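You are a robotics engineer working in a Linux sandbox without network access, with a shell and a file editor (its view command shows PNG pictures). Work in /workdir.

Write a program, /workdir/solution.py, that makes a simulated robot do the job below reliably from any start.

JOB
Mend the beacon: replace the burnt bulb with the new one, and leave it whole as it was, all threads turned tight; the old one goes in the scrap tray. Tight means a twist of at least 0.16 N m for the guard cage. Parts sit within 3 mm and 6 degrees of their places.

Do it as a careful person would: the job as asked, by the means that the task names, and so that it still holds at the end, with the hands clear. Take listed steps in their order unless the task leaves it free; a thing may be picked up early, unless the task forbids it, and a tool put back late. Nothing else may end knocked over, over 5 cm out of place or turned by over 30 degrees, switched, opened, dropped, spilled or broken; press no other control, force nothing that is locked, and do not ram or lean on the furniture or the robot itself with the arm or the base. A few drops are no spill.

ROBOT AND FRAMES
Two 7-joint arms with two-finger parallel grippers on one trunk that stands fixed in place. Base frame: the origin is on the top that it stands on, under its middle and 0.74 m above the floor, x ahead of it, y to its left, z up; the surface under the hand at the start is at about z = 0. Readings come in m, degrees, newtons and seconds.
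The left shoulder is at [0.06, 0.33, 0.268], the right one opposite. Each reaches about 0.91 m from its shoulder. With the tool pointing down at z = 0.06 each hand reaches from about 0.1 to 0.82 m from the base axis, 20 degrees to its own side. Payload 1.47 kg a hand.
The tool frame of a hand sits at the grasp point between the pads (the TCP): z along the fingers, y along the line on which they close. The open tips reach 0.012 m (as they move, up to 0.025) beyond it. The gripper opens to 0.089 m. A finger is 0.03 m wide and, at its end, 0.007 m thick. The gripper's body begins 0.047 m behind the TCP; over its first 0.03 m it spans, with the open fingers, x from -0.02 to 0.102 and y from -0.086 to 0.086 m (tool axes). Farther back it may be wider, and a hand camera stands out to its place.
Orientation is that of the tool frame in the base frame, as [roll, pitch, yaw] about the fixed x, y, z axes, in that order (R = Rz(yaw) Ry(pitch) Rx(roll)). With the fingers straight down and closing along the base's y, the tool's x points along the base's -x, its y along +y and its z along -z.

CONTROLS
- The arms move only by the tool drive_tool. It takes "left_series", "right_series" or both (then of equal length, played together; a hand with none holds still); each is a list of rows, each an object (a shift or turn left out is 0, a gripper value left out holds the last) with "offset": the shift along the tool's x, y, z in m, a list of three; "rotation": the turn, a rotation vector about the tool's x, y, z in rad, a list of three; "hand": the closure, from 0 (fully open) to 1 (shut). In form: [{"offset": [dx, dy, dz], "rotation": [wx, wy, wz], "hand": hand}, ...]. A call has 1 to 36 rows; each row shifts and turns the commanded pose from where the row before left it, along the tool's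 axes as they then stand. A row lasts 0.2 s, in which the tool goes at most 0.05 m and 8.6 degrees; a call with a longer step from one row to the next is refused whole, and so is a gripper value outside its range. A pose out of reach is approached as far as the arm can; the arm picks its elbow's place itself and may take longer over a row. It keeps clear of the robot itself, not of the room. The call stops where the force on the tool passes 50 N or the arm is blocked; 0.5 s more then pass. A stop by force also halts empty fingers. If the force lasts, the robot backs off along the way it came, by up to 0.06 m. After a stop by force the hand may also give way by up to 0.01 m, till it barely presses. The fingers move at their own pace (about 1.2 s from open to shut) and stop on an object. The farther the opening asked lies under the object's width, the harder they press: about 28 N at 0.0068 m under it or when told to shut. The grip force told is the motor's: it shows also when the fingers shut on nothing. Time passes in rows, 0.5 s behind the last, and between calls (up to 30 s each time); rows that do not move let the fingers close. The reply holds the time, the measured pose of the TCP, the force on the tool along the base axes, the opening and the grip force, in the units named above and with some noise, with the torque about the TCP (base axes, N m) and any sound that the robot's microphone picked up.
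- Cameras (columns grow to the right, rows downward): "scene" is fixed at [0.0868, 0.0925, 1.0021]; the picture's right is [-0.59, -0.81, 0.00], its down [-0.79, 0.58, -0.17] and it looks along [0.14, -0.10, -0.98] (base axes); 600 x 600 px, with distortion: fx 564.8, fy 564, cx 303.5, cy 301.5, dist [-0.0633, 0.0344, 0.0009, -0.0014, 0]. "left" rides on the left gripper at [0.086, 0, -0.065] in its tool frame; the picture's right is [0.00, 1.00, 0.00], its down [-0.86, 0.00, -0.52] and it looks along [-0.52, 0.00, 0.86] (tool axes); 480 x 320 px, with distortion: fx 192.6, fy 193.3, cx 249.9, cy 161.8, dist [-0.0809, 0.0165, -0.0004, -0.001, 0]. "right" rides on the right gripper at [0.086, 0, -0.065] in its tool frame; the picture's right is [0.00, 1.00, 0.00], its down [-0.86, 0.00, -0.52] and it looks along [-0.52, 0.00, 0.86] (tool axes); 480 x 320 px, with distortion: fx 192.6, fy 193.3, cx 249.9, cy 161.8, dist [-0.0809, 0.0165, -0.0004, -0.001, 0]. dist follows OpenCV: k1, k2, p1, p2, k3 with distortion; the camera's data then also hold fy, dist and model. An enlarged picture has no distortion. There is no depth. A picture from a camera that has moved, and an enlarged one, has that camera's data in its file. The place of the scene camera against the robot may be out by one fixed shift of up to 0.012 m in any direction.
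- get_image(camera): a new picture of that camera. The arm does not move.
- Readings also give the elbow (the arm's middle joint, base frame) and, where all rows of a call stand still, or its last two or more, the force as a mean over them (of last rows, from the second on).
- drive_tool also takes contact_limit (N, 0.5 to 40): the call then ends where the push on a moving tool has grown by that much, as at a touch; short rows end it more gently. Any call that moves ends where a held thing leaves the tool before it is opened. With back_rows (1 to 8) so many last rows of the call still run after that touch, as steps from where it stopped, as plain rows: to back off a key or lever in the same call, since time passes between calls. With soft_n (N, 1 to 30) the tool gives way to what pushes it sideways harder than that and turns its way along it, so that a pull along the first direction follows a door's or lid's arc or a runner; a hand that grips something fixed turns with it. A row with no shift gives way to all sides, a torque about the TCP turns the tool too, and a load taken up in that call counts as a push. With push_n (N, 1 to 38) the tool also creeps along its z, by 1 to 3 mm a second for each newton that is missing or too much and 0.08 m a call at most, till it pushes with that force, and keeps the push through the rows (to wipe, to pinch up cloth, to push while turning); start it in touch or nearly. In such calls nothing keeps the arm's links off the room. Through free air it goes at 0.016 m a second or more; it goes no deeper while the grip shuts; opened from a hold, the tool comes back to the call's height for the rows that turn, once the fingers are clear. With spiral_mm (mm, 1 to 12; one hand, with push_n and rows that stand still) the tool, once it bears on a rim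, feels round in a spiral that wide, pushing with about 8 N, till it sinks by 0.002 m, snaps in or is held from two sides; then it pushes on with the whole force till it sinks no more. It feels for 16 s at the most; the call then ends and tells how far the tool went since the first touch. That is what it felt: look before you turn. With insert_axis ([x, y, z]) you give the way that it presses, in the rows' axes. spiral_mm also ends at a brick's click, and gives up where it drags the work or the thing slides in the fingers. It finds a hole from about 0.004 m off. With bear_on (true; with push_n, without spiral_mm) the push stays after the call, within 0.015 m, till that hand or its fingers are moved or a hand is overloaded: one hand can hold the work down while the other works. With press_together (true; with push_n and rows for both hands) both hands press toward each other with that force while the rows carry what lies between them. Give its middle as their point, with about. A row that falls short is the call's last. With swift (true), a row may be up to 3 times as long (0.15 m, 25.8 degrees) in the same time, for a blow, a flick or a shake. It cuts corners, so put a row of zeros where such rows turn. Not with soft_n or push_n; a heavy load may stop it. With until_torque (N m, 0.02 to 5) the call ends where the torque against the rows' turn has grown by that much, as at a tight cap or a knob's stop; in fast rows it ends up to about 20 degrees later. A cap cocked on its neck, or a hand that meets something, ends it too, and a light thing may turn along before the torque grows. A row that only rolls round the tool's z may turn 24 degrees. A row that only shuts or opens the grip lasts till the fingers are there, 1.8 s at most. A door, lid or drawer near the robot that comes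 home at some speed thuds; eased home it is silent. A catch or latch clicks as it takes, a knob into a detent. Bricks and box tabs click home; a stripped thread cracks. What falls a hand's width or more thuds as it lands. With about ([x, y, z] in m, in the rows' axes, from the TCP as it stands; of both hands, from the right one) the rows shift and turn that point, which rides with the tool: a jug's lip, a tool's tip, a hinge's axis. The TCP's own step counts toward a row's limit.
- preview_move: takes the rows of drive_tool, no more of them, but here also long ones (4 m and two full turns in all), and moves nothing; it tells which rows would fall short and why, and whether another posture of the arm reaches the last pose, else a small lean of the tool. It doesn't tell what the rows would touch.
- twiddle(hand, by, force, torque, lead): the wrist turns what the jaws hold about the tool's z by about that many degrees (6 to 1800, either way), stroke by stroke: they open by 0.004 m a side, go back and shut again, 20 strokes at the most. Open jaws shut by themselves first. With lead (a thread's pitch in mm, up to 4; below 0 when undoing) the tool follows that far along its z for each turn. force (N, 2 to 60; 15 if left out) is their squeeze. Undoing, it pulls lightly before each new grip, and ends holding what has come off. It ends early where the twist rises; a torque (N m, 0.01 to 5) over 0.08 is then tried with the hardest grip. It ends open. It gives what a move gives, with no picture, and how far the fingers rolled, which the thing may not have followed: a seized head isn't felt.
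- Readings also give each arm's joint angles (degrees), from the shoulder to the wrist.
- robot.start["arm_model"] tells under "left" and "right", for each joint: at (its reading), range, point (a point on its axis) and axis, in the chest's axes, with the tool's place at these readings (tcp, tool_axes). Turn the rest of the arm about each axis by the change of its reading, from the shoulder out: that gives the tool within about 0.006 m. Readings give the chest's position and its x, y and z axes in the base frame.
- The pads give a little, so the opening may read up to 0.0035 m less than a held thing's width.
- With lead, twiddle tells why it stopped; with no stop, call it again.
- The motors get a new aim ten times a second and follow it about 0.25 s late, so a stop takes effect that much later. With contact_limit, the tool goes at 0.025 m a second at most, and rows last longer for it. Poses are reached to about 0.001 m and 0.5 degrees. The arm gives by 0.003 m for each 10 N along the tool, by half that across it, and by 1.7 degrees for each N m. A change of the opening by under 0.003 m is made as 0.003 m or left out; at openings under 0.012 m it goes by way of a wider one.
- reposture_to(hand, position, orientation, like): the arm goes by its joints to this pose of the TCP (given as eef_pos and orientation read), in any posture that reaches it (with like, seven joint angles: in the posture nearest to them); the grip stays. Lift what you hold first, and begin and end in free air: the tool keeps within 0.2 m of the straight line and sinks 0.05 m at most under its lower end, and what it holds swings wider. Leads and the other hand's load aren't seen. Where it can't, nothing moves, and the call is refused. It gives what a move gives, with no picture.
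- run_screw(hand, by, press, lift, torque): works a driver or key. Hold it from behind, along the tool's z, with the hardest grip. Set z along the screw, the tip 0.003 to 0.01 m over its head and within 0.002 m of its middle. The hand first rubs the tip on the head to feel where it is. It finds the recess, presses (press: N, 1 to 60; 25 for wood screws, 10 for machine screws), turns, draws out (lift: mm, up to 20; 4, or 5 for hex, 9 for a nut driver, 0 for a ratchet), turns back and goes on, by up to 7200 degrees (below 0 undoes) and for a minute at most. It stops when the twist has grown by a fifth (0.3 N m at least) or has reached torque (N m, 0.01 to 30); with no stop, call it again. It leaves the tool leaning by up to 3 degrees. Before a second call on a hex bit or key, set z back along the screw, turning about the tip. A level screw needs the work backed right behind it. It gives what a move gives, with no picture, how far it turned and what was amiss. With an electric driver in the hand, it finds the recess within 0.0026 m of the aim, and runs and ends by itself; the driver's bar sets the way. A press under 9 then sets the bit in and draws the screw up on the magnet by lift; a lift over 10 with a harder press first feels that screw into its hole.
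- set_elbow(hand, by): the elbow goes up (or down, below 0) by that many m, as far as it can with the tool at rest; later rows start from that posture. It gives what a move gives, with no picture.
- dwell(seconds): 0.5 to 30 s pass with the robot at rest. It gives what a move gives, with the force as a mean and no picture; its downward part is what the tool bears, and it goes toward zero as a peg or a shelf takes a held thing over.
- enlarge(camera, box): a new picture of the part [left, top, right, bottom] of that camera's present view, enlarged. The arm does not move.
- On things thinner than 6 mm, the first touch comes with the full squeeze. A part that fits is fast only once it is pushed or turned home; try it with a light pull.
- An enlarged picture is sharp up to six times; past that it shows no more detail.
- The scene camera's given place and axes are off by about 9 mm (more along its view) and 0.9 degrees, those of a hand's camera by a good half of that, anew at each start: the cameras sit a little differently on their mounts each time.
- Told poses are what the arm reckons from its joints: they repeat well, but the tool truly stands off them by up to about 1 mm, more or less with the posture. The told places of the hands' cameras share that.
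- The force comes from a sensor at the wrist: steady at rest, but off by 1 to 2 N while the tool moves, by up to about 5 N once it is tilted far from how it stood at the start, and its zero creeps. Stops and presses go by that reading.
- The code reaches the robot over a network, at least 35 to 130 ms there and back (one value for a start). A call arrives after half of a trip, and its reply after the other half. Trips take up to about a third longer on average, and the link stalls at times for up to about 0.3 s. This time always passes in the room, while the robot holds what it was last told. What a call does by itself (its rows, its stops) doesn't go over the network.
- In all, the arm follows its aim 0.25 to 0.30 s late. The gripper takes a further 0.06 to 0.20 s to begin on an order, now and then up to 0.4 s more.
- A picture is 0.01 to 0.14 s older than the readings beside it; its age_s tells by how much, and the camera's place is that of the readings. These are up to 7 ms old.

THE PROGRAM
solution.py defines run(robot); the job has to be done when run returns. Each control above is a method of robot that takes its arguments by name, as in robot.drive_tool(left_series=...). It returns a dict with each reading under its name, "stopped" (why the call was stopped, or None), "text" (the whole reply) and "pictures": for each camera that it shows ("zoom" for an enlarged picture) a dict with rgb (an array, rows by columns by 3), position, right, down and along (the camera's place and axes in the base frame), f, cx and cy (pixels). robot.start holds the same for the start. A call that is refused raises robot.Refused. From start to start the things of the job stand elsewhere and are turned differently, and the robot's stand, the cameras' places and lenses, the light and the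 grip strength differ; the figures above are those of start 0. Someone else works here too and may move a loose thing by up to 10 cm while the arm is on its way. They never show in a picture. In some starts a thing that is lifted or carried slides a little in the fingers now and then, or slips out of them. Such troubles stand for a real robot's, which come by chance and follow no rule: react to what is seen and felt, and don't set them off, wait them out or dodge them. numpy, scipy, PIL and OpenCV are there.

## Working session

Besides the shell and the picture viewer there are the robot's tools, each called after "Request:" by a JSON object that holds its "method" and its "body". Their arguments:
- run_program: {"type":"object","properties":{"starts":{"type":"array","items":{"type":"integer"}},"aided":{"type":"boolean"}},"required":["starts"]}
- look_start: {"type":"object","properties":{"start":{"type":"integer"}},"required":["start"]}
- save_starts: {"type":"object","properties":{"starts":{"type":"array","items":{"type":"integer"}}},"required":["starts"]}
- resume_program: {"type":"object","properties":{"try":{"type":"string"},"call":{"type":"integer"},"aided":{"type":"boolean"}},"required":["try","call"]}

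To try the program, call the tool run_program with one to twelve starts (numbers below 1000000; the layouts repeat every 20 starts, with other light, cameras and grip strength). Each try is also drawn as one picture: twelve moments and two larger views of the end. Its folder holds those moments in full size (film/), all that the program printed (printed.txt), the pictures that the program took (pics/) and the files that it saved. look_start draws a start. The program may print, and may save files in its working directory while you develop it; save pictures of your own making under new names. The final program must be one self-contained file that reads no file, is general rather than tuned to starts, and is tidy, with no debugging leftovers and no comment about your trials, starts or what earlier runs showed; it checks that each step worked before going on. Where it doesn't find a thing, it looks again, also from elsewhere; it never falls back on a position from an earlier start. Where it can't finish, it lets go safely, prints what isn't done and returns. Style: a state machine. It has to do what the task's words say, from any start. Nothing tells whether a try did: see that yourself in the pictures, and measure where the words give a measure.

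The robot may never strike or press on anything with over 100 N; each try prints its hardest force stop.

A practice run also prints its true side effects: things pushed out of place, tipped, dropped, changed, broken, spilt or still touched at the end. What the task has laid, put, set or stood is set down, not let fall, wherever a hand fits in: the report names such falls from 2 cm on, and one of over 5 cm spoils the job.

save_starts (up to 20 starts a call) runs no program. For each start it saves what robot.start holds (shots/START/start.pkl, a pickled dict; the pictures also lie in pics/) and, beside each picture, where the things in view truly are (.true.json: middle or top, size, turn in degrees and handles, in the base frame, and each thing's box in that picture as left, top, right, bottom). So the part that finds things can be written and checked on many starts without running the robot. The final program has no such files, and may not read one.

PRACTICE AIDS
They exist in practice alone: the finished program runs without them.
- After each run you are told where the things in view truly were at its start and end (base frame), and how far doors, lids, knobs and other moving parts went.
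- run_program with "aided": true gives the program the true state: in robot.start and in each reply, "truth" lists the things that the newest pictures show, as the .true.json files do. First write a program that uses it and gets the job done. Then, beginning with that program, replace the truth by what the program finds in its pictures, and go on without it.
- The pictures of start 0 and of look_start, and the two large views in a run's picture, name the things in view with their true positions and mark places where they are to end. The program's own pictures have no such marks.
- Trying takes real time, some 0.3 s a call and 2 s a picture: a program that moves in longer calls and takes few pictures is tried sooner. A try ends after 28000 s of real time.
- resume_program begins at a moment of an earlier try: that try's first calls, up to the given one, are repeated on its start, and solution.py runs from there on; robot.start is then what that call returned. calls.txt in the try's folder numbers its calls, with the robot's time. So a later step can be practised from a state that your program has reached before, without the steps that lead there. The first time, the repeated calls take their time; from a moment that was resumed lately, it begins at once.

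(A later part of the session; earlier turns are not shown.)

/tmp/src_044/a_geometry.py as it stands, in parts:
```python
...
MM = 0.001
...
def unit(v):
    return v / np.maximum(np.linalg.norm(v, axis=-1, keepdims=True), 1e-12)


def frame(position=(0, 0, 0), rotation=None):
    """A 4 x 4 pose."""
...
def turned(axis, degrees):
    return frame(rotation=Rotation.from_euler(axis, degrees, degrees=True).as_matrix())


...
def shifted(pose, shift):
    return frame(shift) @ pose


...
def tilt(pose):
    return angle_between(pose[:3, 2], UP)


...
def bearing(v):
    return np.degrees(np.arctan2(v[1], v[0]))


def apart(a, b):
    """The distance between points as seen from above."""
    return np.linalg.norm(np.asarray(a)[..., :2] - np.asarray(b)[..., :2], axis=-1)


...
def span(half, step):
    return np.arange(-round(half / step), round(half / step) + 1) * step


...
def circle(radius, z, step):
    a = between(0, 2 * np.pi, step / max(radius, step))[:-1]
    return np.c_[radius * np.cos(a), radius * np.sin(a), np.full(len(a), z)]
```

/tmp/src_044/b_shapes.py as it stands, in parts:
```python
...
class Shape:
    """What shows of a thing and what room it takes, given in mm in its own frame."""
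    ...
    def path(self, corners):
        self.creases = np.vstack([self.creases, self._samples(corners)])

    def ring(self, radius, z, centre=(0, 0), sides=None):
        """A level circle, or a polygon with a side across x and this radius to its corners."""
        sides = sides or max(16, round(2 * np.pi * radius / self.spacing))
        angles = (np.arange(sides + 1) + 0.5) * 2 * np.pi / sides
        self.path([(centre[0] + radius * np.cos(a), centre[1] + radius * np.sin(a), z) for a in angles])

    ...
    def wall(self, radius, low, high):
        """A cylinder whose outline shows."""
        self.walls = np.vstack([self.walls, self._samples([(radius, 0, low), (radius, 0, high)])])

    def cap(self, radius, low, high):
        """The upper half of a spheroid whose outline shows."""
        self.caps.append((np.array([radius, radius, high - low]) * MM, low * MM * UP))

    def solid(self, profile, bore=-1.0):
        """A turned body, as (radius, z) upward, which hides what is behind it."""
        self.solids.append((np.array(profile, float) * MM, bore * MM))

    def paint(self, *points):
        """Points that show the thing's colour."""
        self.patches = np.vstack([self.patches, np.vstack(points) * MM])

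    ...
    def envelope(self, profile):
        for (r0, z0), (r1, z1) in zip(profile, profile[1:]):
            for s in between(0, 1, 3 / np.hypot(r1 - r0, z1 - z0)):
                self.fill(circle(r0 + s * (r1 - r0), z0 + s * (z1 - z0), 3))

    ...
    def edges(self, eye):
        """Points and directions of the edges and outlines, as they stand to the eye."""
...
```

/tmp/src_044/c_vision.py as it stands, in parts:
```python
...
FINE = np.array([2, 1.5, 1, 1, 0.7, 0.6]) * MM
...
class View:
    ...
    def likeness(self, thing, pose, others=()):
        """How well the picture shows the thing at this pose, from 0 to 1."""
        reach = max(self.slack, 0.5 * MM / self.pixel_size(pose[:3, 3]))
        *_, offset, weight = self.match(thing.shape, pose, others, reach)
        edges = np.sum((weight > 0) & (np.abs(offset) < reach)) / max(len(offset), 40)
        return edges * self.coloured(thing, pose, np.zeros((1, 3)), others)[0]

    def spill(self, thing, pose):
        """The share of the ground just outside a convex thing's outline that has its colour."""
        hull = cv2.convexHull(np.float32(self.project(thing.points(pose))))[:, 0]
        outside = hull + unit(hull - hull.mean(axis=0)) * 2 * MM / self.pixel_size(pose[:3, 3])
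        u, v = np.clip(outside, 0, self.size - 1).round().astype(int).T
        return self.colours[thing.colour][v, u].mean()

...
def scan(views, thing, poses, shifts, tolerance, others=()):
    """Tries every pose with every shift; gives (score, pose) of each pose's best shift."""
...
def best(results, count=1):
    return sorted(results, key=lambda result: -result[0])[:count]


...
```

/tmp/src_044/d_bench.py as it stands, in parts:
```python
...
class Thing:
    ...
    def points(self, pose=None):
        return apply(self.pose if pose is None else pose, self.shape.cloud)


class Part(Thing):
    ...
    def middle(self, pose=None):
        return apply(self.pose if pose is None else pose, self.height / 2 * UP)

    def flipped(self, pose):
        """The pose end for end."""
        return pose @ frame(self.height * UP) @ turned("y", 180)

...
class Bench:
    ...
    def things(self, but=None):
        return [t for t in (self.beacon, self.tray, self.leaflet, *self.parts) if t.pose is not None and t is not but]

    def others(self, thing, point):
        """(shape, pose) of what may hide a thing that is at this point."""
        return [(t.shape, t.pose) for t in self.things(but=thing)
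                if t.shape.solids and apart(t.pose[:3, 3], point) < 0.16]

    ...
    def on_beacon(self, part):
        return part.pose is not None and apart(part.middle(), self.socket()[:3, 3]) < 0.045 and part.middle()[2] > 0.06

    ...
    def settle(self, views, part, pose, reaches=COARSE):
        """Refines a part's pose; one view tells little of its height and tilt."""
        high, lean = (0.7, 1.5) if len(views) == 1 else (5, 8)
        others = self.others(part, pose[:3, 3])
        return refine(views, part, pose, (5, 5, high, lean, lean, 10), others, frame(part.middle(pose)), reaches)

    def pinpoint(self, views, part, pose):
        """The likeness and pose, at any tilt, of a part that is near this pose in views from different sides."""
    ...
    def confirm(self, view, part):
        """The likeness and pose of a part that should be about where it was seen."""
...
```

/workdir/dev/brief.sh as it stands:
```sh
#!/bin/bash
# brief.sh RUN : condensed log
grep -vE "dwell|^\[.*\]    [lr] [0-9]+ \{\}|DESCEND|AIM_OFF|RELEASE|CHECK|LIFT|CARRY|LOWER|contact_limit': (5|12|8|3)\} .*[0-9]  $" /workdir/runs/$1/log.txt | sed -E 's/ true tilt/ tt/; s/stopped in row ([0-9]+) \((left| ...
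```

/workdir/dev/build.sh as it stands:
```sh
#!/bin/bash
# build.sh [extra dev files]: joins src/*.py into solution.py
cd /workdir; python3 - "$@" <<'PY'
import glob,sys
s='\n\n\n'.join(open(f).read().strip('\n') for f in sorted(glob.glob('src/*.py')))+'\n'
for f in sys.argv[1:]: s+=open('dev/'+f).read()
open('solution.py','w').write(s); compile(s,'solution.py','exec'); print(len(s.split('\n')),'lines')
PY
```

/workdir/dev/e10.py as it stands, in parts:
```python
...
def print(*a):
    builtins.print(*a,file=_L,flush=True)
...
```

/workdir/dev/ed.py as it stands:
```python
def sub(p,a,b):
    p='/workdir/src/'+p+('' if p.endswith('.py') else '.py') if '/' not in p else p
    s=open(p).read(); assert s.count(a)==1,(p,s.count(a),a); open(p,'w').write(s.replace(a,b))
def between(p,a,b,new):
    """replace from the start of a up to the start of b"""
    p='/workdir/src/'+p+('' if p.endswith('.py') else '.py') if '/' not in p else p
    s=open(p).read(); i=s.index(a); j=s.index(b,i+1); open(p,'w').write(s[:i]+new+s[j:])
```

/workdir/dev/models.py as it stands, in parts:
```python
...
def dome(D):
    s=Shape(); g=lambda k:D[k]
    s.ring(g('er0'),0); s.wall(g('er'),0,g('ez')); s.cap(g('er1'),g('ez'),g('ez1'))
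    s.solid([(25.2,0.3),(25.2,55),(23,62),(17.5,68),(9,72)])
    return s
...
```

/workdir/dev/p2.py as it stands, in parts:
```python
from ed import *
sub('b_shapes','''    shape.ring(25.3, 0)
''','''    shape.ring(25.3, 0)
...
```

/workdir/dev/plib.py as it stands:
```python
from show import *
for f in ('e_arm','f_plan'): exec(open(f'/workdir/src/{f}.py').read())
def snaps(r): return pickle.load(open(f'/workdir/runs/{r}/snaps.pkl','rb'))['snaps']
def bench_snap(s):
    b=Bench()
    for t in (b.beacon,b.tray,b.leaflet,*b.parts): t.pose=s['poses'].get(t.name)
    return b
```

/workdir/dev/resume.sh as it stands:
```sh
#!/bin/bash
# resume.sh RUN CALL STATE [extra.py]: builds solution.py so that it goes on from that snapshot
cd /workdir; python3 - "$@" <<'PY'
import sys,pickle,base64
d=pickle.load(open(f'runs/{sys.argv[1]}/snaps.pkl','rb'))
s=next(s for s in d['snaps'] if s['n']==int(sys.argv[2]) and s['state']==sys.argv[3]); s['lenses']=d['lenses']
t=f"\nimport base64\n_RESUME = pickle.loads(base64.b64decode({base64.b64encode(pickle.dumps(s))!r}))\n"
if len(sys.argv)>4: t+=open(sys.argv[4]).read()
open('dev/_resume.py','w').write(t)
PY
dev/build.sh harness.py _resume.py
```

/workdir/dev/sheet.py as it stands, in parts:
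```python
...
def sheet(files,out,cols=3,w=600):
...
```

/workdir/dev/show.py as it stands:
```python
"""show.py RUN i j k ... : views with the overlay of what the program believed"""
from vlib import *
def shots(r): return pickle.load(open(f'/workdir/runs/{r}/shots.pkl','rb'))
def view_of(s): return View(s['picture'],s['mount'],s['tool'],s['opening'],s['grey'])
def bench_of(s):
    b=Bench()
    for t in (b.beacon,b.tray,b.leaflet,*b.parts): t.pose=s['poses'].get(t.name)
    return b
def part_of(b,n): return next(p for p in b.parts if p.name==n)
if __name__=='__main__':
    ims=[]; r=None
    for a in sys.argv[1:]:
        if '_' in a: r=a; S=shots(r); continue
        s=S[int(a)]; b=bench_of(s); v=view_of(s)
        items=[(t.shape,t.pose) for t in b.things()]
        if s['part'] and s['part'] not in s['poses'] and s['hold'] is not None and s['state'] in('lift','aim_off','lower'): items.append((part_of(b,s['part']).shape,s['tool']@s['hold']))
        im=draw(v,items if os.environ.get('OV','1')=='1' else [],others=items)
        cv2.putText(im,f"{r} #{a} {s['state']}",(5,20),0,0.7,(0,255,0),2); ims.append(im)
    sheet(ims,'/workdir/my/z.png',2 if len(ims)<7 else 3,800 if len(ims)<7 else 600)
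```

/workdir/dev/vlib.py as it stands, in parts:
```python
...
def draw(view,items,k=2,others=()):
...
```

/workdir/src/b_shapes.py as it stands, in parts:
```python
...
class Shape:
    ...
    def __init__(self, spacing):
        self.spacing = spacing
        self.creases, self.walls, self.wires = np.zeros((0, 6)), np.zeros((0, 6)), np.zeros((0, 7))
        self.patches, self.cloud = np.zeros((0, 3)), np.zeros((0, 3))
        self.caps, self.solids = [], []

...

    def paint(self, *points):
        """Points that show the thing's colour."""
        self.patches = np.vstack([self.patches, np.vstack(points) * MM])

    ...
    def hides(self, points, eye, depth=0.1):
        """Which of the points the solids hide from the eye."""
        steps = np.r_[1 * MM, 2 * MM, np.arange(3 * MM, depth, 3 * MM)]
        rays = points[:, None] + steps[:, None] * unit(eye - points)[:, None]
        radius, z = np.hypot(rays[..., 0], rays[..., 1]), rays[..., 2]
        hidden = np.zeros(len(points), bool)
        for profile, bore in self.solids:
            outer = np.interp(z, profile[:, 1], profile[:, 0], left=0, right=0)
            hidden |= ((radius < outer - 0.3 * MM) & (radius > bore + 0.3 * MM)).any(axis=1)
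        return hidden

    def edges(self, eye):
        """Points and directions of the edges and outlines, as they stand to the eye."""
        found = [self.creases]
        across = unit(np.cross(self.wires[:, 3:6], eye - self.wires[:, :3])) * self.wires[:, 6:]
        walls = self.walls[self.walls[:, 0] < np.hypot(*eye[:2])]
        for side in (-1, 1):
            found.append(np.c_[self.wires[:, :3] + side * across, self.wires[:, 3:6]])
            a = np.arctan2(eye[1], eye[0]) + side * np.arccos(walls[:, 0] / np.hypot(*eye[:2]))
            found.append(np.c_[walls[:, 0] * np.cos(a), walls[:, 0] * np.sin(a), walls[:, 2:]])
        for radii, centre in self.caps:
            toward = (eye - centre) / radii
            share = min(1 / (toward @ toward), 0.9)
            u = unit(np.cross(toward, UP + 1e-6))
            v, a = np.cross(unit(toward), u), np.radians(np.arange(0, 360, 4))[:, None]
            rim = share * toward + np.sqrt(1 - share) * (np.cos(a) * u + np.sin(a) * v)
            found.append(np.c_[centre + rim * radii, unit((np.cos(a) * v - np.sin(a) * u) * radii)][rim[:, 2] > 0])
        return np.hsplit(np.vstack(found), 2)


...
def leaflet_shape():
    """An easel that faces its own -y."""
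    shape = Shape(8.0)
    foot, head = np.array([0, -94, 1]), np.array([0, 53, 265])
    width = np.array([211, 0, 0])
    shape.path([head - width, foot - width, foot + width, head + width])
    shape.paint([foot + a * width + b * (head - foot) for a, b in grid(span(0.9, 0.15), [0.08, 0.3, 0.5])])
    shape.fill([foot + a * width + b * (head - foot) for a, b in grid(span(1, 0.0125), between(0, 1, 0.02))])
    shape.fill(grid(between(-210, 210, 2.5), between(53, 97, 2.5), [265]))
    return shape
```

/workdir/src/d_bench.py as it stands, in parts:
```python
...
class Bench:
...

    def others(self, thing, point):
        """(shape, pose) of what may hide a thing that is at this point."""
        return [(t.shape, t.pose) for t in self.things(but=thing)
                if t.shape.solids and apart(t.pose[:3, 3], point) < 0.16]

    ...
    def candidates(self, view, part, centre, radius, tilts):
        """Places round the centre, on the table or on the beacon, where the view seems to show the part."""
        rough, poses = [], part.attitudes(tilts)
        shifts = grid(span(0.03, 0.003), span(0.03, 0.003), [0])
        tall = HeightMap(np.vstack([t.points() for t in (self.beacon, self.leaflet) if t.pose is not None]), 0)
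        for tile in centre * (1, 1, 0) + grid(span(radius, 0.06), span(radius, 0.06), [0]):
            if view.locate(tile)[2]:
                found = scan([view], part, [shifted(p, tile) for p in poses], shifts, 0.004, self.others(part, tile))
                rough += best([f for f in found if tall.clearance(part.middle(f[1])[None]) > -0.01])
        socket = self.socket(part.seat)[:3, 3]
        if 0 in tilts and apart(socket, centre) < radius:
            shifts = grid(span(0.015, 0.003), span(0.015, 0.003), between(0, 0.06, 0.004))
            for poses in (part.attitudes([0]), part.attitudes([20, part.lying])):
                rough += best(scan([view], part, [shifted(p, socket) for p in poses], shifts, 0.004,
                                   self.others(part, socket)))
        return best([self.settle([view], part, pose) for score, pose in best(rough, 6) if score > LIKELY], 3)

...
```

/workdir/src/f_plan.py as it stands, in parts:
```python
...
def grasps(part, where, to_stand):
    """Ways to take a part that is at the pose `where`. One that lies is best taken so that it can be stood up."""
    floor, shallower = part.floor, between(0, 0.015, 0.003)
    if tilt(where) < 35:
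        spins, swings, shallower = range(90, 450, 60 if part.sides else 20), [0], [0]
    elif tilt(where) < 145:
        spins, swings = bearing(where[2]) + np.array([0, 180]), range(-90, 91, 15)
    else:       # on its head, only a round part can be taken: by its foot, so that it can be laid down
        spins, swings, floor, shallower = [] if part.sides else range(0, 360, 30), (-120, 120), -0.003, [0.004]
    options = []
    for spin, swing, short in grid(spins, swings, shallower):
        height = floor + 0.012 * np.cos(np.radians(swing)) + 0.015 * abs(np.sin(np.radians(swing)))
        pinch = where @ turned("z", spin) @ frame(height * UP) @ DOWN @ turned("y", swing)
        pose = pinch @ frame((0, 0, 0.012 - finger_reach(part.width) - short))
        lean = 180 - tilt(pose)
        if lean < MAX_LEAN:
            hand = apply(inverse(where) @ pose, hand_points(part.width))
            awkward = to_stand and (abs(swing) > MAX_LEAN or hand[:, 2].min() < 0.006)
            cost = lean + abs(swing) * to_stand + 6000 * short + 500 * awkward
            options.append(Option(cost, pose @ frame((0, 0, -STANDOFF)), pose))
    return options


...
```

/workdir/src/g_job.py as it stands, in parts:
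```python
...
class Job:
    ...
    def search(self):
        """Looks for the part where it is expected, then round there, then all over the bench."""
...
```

View /workdir/runs/048_start148/film.png

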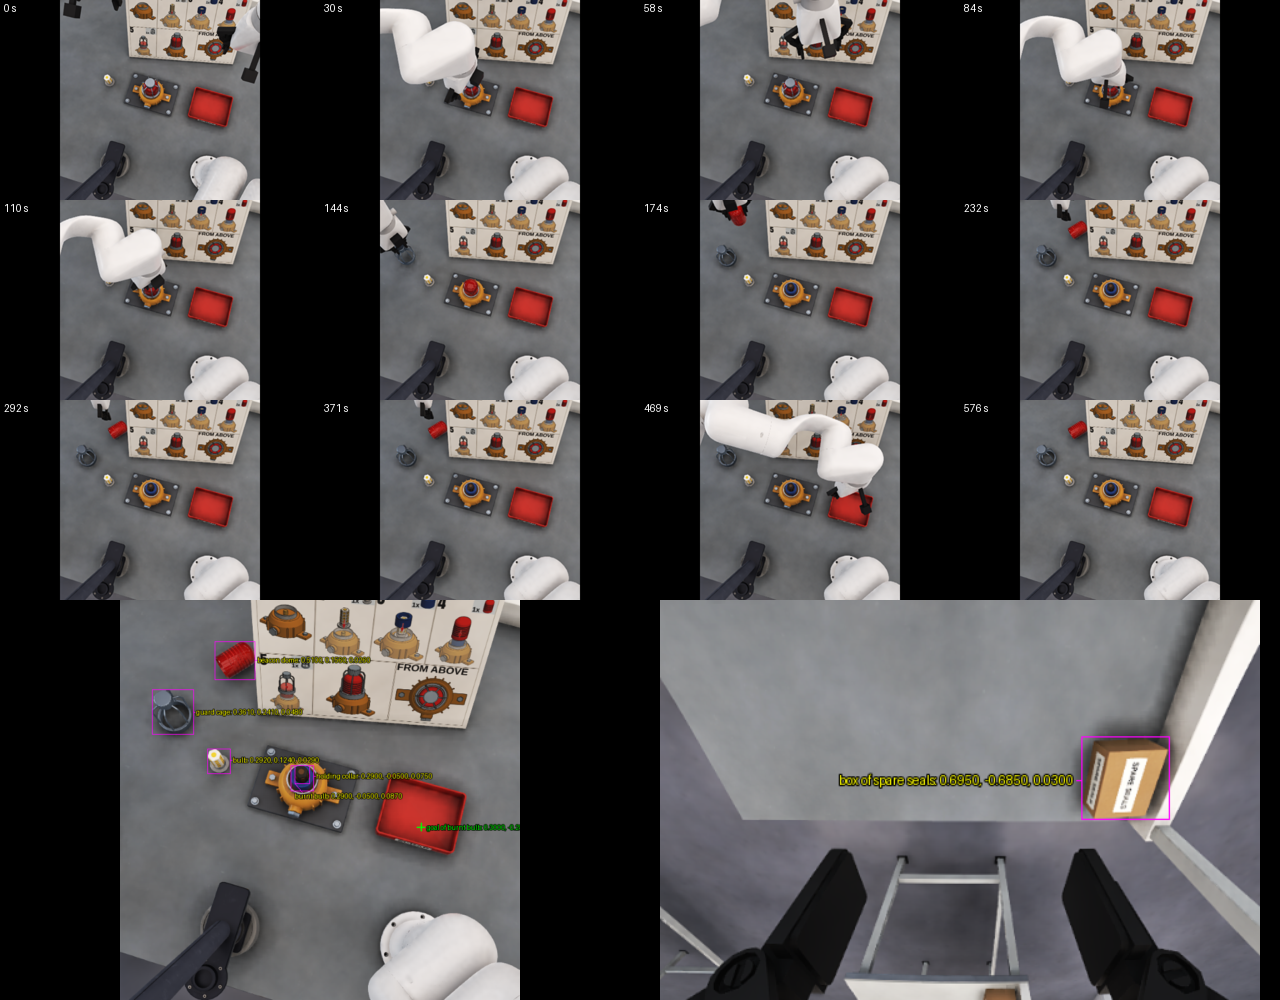

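```bash
cd /workdir/dev && cat > d148.py <<'E'
from plib import *
r='048_start148'; S=shots(r); ims=[]
for pair in ((30,31),(32,33),(44,45)):
    b=bench_of(S[pair[1]]); vs=[view_of(S[i]) for i in pair]; d=b.dome
    pose=frame()@turned('z',-39)@turned('y',90); pose=shifted(pose,np.array([.510,.156,.026])-d.middle(pose))
    res=[]
    for p in (pose,d.flipped(pose)):
        l,f=b.settle(vs,d,p); res.append((l,f)); print(pair,f'{l:.2f}',d.middle(f)*1000,[round(v.likeness(d,f),2) for v in vs],[round(v.likeness(d.shaded,f),2) for v in vs],[round(v.spill(d,f),2) for v in vs])
    f=best(res)[0][1]
    ims+=[draw(v,[(d.shape,f)]) for v in vs]
sheet(ims,'/workdir/my/z.png',2,800)
E
python3 d148.py
```

```text
(30, 31) 0.33 [509.42 156.07  24.79] [np.float64(0.55), np.float64(0.11)] [np.float64(0.55), np.float64(0.28)] [np.float64(0.0), np.float64(0.0)]
(30, 31) 0.15 [508.05 156.51  23.39] [np.float64(0.27), np.float64(0.03)] [np.float64(0.27), np.float64(0.05)] [np.float64(0.31), np.float64(0.3)]
(32, 33) 0.47 [509.18 156.13  24.53] [np.float64(0.44), np.float64(0.49)] [np.float64(0.44), np.float64(0.49)] [np.float64(0.0), np.float64(0.0)]
(32, 33) 0.18 [513.41 152.76  23.8 ] [np.float64(0.16), np.float64(0.19)] [np.float64(0.16), np.float64(0.19)] [np.float64(0.32), np.float64(0.35)]
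(44, 45) 0.39 [509.27 155.9   24.35] [np.float64(0.28), np.float64(0.5)] [np.float64(0.31), np.float64(0.5)] [np.float64(0.0), np.float64(0.0)]
(44, 45) 0.20 [507.45 156.98  23.67] [np.float64(0.11), np.float64(0.29)] [np.float64(0.11), np.float64(0.29)] [np.float64(0.32), np.float64(0.36)]
```

View /workdir/my/z.png

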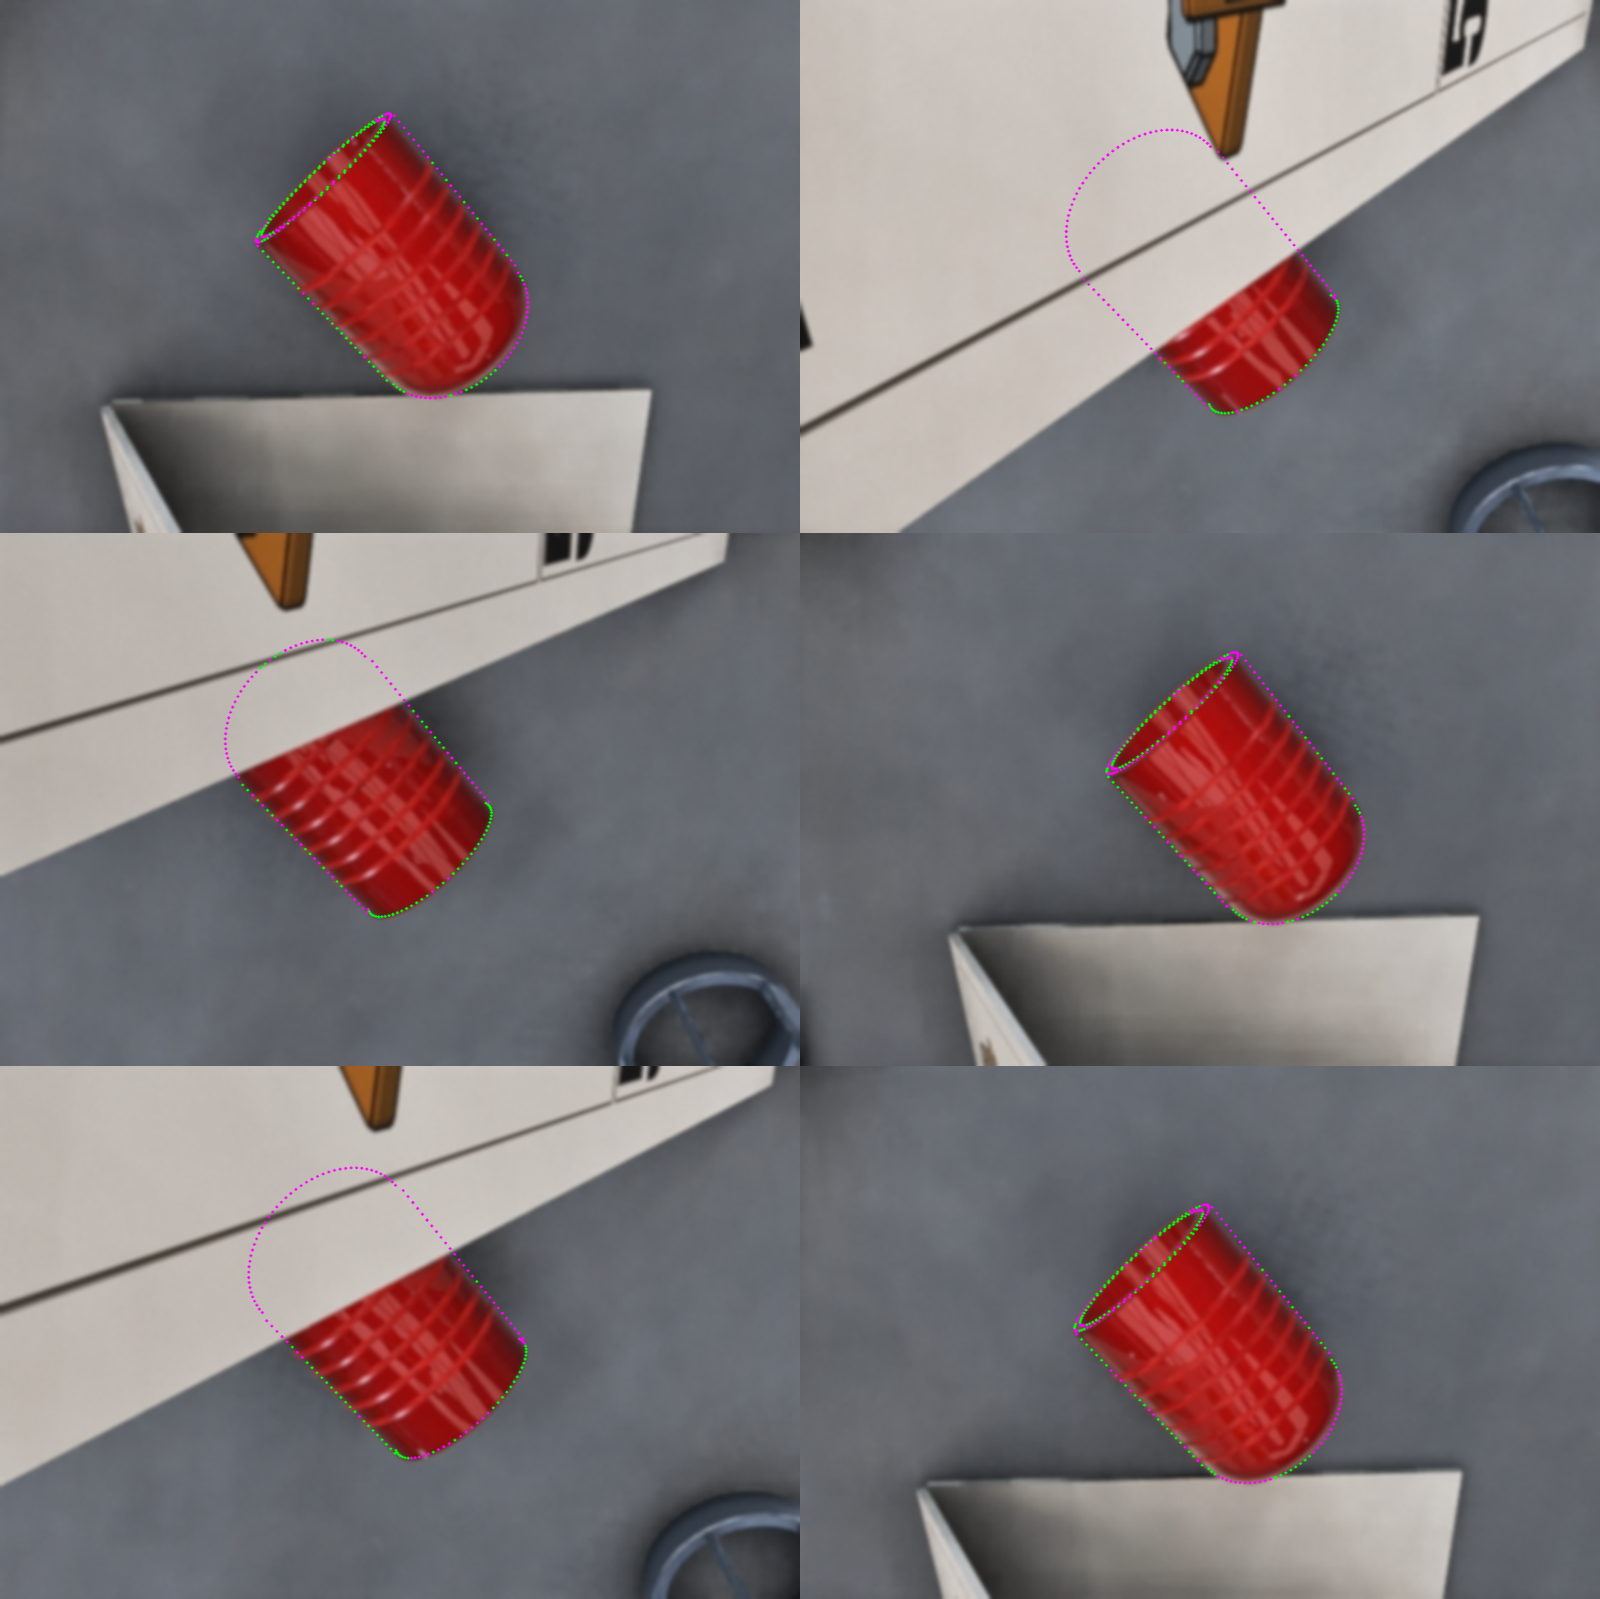

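```bash
cd /workdir/dev && cat > domefit.py <<'E'
from plib import *
import re, multiprocessing as mp
def mk(w,w0,c,lo,hi):
    shape = Shape(2.0)
    shape.ring(25.3, 0); shape.ring(23.2, 0)
    shape.wall(w0, 0, 16); shape.wall(w, 16, 57)
    shape.cap(c, lo, hi)
    shape.solid([(25.2-max(0,25.4-w0), 0.1), (25.2-max(0,25.4-w0), 55), (23, 62), (17.5, 68), (9, 72)])
    shape.paint(circle(25.4, 25, 12), circle(25.4, 45, 12), circle(18, 69, 12))
    shape.envelope([(26, 0), (26, 60), (18, 70), (0, 74)])
    return shape
V=[(25.8,25.8,25.1,58,75.3),(25.8,25.2,25.1,58,75.3),(25.5,25.2,25.1,58,75.3),(25.2,25.2,25.1,58,75.3),(25.5,25.2,24.7,58,74.6),(25.5,25.2,24.7,57,74.6),(25.5,25.0,24.4,58,74.2),(25.5,25.2,25.1,56,74.6)]
def work(r):
    S=shots(r); out=[]
    for l in open(f'/workdir/runs/{r}/log.txt'):
        m=re.search(r'confirm #(\d+) \S+ dome (\d\.\d\d) .*ERR \((.*?)\) true tilt (\d+)',l)
        if not m: continue
        i=int(m.group(1)); s=S[i]
        if np.linalg.norm(np.array(m.group(3).split(),float))>5 or s['state'] not in('approach','check') or 'dome' not in s['poses']: continue
        b=bench_of(s); v=view_of(s); row=[]
        pose=b.confirm(v,b.dome)[1]
        for p in V:
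            b.dome.shape=mk(*p); row.append(b.settle([v],b.dome,pose,FINE)[0])
        out.append(('lying' if 30<int(m.group(4))<150 else 'beacon' if b.on_beacon(b.dome) else 'table',row))
    return out
runs=[os.path.basename(d) for d in sorted(glob.glob('/workdir/runs/04[368]_*'))]
with mp.Pool(os.cpu_count()) as P: R=sum(P.map(work,runs),[])
for k in('lying','beacon','table'):
    a=np.array([r for n,r in R if n==k]); print(k,len(a)); print(' mean',a.mean(0)); print(' p10 ',np.percentile(a,10,axis=0)); print(' min ',a.min(0))
E
time python3 domefit.py
```

```text
lying 26
 mean [0.75 0.75 0.76 0.75 0.76 0.74 0.74 0.74]
 p10  [0.67 0.69 0.69 0.66 0.69 0.68 0.68 0.67]
 min  [0.61 0.63 0.65 0.59 0.64 0.62 0.62 0.61]
beacon 73
 mean [0.84 0.75 0.79 0.73 0.73 0.7  0.66 0.7 ]
 p10  [0.79 0.68 0.72 0.65 0.65 0.63 0.6  0.62]
 min  [0.75 0.66 0.68 0.58 0.56 0.59 0.5  0.53]
table 76
 mean [0.88 0.84 0.8  0.65 0.75 0.73 0.71 0.71]
 p10  [0.81 0.78 0.73 0.57 0.67 0.66 0.63 0.63]
 min  [0.67 0.7  0.66 0.49 0.58 0.61 0.56 0.57]
real	1m57.739s
user	3m32.150s
sys	0m9.443s
```

```bash
cd /workdir/dev && cp -r ../src /tmp/src_048 && python3 - <<'E'
from ed import *
sub('b_shapes','self.caps, self.solids = [], []','self.caps, self.solids, self.sheets = [], [], []')
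sub('b_shapes','''    def paint(self, *points):''','''    def sheet(self, corner, along, up):
        """A flat rectangle, which hides what is behind it."""
        self.sheets.append(np.array([corner, along, up]) * MM)

    def paint(self, *points):''')
between('b_shapes','''        """Which of the points the solids hide from the eye."""''','''    def edges(self, eye):''','''        """Which of the points the solids and sheets hide from the eye."""
        hidden, sight = np.zeros(len(points), bool), eye - points
        for corner, *sides in self.sheets:
            normal = np.cross(*sides)
            cut = ((corner - points) @ normal / (sight @ normal))[:, None]
            spot = (points + cut * sight - corner) @ np.linalg.pinv(sides)
            hidden |= (np.abs(np.c_[cut, spot] - 0.5) < 0.495).all(axis=1)
        if self.solids:
            steps = np.r_[1 * MM, 2 * MM, np.arange(3 * MM, depth, 3 * MM)]
            rays = points[:, None] + steps[:, None] * unit(sight)[:, None]
            radius, z = np.hypot(rays[..., 0], rays[..., 1]), rays[..., 2]
            for profile, bore in self.solids:
                outer = np.interp(z, profile[:, 1], profile[:, 0], left=0, right=0)
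                hidden |= ((radius < outer - 0.3 * MM) & (radius > bore + 0.3 * MM)).any(axis=1)
        return hidden

''')
sub('b_shapes','''    shape.paint([foot + a''','''    shape.sheet(foot - width, 2 * width, head - foot)
    shape.paint([foot + a''')
sub('d_bench','''    def others(self, thing, point):
        """(shape, pose) of what may hide a thing that is at this point."""
        return [(t.shape, t.pose) for t in self.things(but=thing)
                if t.shape.solids and apart(t.pose[:3, 3], point) < 0.16]''','''    def others(self, thing, point, sheets=True):
        """(shape, pose) of what may hide a thing that is at this point."""
        return [(t.shape, t.pose) for t in self.things(but=thing)
                if (sheets and t.shape.sheets) or (t.shape.solids and apart(t.pose[:3, 3], point) < 0.16)]''')
sub('d_bench','''                found = scan([view], part, [shifted(p, tile) for p in poses], shifts, 0.004, self.others(part, tile))
''','''                others = self.others(part, tile, sheets=False)
                found = scan([view], part, [shifted(p, tile) for p in poses], shifts, 0.004, others)
''')
E
cat > d148b.py <<'E'
from plib import *
r='048_start148'; S=shots(r)
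for pair,st in (((28,29),(493.8,152.5,51)),((30,31),(507,156.7,-38)),((32,33),(493,159,0)),((40,41),(498.7,148.9,-129)),((42,43),(509,157,-39)),((44,45),(501,163,142)),((64,65),(507.8,156.9,142))):
    b=bench_of(S[pair[1]]); vs=[view_of(S[i]) for i in pair]; d=b.dome
    pose=turned('z',st[2])@turned('y',90); pose=shifted(pose,np.array([st[0],st[1],26])*MM-d.middle(pose))
    t=time.time(); l,f=b.pinpoint(vs,d,pose); print(pair,f'{l:.2f}',d.middle(f)*1000,round(tilt(f)),round(bearing(f[:3,2])),f'{time.time()-t:.1f}s')
E
python3 d148b.py
```

```text
(28, 29) 0.51 [508.78 157.47  22.62] 79 -42 10.1s
(30, 31) 0.59 [509.25 156.08  24.61] 89 -40 9.6s
(32, 33) 0.60 [509.14 156.1   24.38] 89 -40 10.6s
(40, 41) 0.45 [502.77 160.34  22.73] 72 142 8.6s
(42, 43) 0.57 [509.11 156.04  24.18] 89 -40 7.8s
(44, 45) 0.57 [509.2  155.93  24.38] 89 -40 11.1s
(64, 65) 0.50 [501.83 160.65  21.6 ] 80 138 7.5s
```

```bash
cd /workdir && dev/resume.sh 048_start148 101 search
```

```text
1851 lines
```

Request:
{"method": "resume_program", "body": {"try": "048_start148", "call": 101, "aided": true}}

```text
start 148: the program ran to its end; ended at 515 s after 169 calls; force stops 0; side effects: none; picture: runs/049_start148/film.png
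truly, at the start (base frame, m): bulb middle [0.292, 0.124, 0.029], turned -24.0 degrees; beacon dome middle [0.29, -0.05, 0.095], turned -90.0 degrees; guard cage middle [0.29, -0.05, 0.106], turned -90.0 degrees; scrap tray top [0.3, -0.28, 0.004], turned -90.0 degrees; scrap tray middle [0.3, -0.28, 0.015], turned -90.0 degrees; leaflet middle [0.551, -0.103, 0.133], turned -78.0 degrees
truly, at the end (base frame, m): bulb middle [0.29, -0.05, 0.087], turned -30.0 degrees; holding collar middle [0.29, -0.05, 0.075], turned -90.0 degrees; beacon dome middle [0.51, 0.156, 0.026], turned -129.0 degrees; guard cage middle [0.361, 0.241, 0.048], turned -43.0 degrees; burnt bulb middle [0.297, -0.28, 0.033], turned -90.0 degrees; scrap tray top [0.3, -0.28, 0.004], turned -90.0 degrees; box of beacon domes middle [0.68, 0.55, 0.05], turned -87.0 degrees; box of spare seals middle [0.695, -0.685, 0.03], turned -86.0 degrees
Stopped, as neither hand can reach the dome. Not done: fit the dome, fit the guard cage, tighten the cage.
```

```bash
cd /workdir && dev/brief.sh 049_start148 200 | grep -vE "confirm.* 0\.[0-2][0-9] |candidates" | tail -60 | cut -c1-170
```

```text
[198  373.2] APPROACH dome SOCKET left elbow (82.0 289.0 562.0)
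[199  374.9] MAKE_ROOM dome SOCKET left elbow (82.0 289.0 562.0)
[199  374.9] SHOVE dome SOCKET left elbow (82.0 289.0 562.0)
[200  376.9] CHANGE_ARM dome SOCKET left elbow (82.0 289.0 562.0)
[204  389.4]    l 0 {'hand': 'left', 'position': [0.42, 0.58, 0.36], 'orientation': [-180.0, 0.0, -108.89377814649708], 'like': [49.2, -12.9, -10.7, 97.5, -2.4, 95.2, -14
[208  396.2] CALIBRATE dome SOCKET right elbow (150.9 -367.9 549.1)
[220  412.4]   calibrate #31 1.1s 4 views 0.81 mount (3.9 3.6 8.4) [-0.18 -0.1   0.25] beacon (289.4 -50.4 0.0) tilt 0.0 yaw -90
[220  412.4] APPROACH dome SOCKET right elbow (54.1 -372.0 562.8)
[221  414.9] MAKE_ROOM dome SOCKET right elbow (54.1 -372.0 562.8)
[221  414.9] SHOVE dome SOCKET right elbow (54.1 -372.0 562.8)
[222  416.8] CHANGE_ARM dome SOCKET right elbow (54.1 -372.0 562.8)
[226  430.2]    r 0 {'hand': 'right', 'position': [0.42, -0.58, 0.36], 'orientation': [180.0, 0.0, 136.37538939551743], 'like': [75.2, -48.1, -38.5, 119.6, -28.1, 100.1, 
[226  430.2] APPROACH dome SOCKET left elbow (53.1 370.0 562.9)
[227  432.0] MAKE_ROOM dome SOCKET left elbow (53.1 370.0 562.9)
[227  432.0] SHOVE dome SOCKET left elbow (53.1 370.0 562.9)
[228  434.0] CHANGE_ARM dome SOCKET left elbow (53.1 370.0 562.9)
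[231  438.8]    l 0 {'hand': 'left', 'position': [0.42, 0.58, 0.36], 'orientation': [-180.0, 0.0, -108.89377814649708], 'like': [49.2, -12.9, -10.7, 97.5, -2.4, 95.2, -14
[231  438.8] APPROACH dome SOCKET right elbow (18.1 -529.0 484.8)
[232  440.6] MAKE_ROOM dome SOCKET right elbow (17.2 -529.0 485.0)
[232  440.6] SHOVE dome SOCKET right elbow (17.2 -529.0 485.0)
[233  442.5] CHANGE_ARM dome SOCKET right elbow (17.2 -529.0 485.0)
[236  449.1]    r 0 {'hand': 'right', 'position': [0.42, -0.58, 0.36], 'orientation': [180.0, 0.0, 136.37538939551743], 'like': [75.2, -48.1, -38.5, 119.6, -28.1, 100.1, 
[236  449.1] APPROACH dome SOCKET left elbow (51.0 370.0 562.9)
[237  451.1] MAKE_ROOM dome SOCKET left elbow (51.0 370.0 562.9)
[237  451.1] SHOVE dome SOCKET left elbow (51.0 370.0 562.9)
[238  453.1] CHANGE_ARM dome SOCKET left elbow (51.0 370.0 562.9)
[241  457.6]    l 0 {'hand': 'left', 'position': [0.42, 0.58, 0.36], 'orientation': [-180.0, 0.0, -108.89377814649708], 'like': [49.2, -12.9, -10.7, 97.5, -2.4, 95.2, -14
[241  457.6] APPROACH dome SOCKET right elbow (18.1 -527.1 487.0)
[242  459.6] MAKE_ROOM dome SOCKET right elbow (18.1 -527.1 487.0)
[242  459.6] SHOVE dome SOCKET right elbow (18.1 -527.1 487.0)
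[243  461.8] CHANGE_ARM dome SOCKET right elbow (18.1 -527.1 487.0)
[246  468.2]    r 0 {'hand': 'right', 'position': [0.42, -0.58, 0.36], 'orientation': [180.0, 0.0, 136.37538939551743], 'like': [75.2, -48.1, -38.5, 119.6, -28.1, 100.1, 
[246  468.2] APPROACH dome SOCKET left elbow (51.0 370.1 562.9)
[247  470.0] MAKE_ROOM dome SOCKET left elbow (51.0 370.1 562.9)
[247  470.0] SHOVE dome SOCKET left elbow (51.0 370.1 562.9)
[248  472.2] CHANGE_ARM dome SOCKET left elbow (51.0 370.1 562.9)
[251  477.4]    l 0 {'hand': 'left', 'position': [0.42, 0.58, 0.36], 'orientation': [-180.0, 0.0, -108.89377814649708], 'like': [49.2, -12.9, -10.7, 97.5, -2.4, 95.2, -14
[251  477.4] APPROACH dome SOCKET right elbow (17.1 -525.0 489.0)
[252  479.2] MAKE_ROOM dome SOCKET right elbow (18.0 -527.9 485.9)
[252  479.2] SHOVE dome SOCKET right elbow (18.0 -527.9 485.9)
[253  481.1] CHANGE_ARM dome SOCKET right elbow (18.0 -527.9 485.9)
[256  486.8]    r 0 {'hand': 'right', 'position': [0.42, -0.58, 0.36], 'orientation': [180.0, 0.0, 136.37538939551743], 'like': [75.2, -48.1, -38.5, 119.6, -28.1, 100.1, 
[256  486.8] APPROACH dome SOCKET left elbow (52.0 369.0 563.1)
[257  488.6] MAKE_ROOM dome SOCKET left elbow (52.0 369.0 563.1)
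[257  488.6] SHOVE dome SOCKET left elbow (52.0 369.0 563.1)
[258  490.9] CHANGE_ARM dome SOCKET left elbow (52.0 369.0 563.1)
[261  497.1]    l 0 {'hand': 'left', 'position': [0.42, 0.58, 0.36], 'orientation': [-180.0, 0.0, -108.89377814649708], 'like': [49.2, -12.9, -10.7, 97.5, -2.4, 95.2, -14
[261  497.1] APPROACH dome SOCKET right elbow (16.9 -525.0 489.1)
[262  499.1] MAKE_ROOM dome SOCKET right elbow (16.9 -525.0 489.1)
[262  499.1] SHOVE dome SOCKET right elbow (16.9 -525.0 489.1)
[263  501.0] CHANGE_ARM dome SOCKET right elbow (16.9 -525.0 489.1)
[266  507.2]    r 0 {'hand': 'right', 'position': [0.42, -0.58, 0.36], 'orientation': [180.0, 0.0, 136.37538939551743], 'like': [75.2, -48.1, -38.5, 119.6, -28.1, 100.1, 
[266  507.2] APPROACH dome SOCKET left elbow (50.0 372.1 563.0)
[267  509.0] MAKE_ROOM dome SOCKET left elbow (50.0 372.1 563.0)
[267  509.0] SHOVE dome SOCKET left elbow (50.0 372.1 563.0)
[268  511.0] CHANGE_ARM dome SOCKET left elbow (50.0 372.1 563.0)
[268  511.0] GIVE_UP dome SOCKET left elbow (50.0 372.1 563.0) neither hand can reach the dome
[268  511.0] RETIRE dome TABLE left elbow (50.0 372.1 563.0)
[270  514.6] REPORT dome TABLE left elbow (52.9 368.9 562.9)
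[270  514.6] END moves 17 upsets 1 handovers 11 twist None trouble neither hand can reach the dome cpu 55
```

```bash
cd /workdir/dev && python3 - <<'E'
from ed import *
sub('f_plan','np.array([0, 180]), range(-90, 91, 15)','np.array([0, 180]), span(90 if part.sides else 135, 15)')
E
cd ..; dev/resume.sh 049_start148 198 approach; sed -n 196,200p runs/049_start148/calls.txt; head -3 runs/049_start148/calls.txt
```

```text
1851 lines
196 370.8 s drive_tool
197 373.2 s drive_tool
198 373.3 s enlarge
199 374.9 s drive_tool
200 376.9 s drive_tool
1 0.4 s preview_move
2 4.4 s drive_tool
3 4.5 s preview_move
```

Request:
{"method": "resume_program", "body": {"try": "049_start148", "call": 198, "aided": true}}

```text
start 148: the program ran to its end; ended at 627 s after 133 calls; force stops 0; side effects: none; picture: runs/050_start148/film.png
truly, at the start (base frame, m): bulb middle [0.292, 0.124, 0.029], turned -24.0 degrees; beacon dome middle [0.29, -0.05, 0.095], turned -90.0 degrees; guard cage middle [0.29, -0.05, 0.106], turned -90.0 degrees; scrap tray top [0.3, -0.28, 0.004], turned -90.0 degrees; scrap tray middle [0.3, -0.28, 0.015], turned -90.0 degrees; leaflet middle [0.551, -0.103, 0.133], turned -78.0 degrees
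truly, at the end (base frame, m): bulb middle [0.29, -0.049, 0.087], turned -30.0 degrees; holding collar middle [0.29, -0.05, 0.075], turned -106.0 degrees; beacon dome middle [0.29, -0.051, 0.095], turned -145.0 degrees; guard cage middle [0.29, -0.05, 0.106], turned -26.0 degrees; burnt bulb middle [0.298, -0.28, 0.033], turned -91.0 degrees; scrap tray top [0.3, -0.28, 0.004], turned -90.0 degrees; box of spare seals middle [0.695, -0.685, 0.03], turned -86.0 degrees
The beacon is mended; the cage was turned to 0.29 N m.
```

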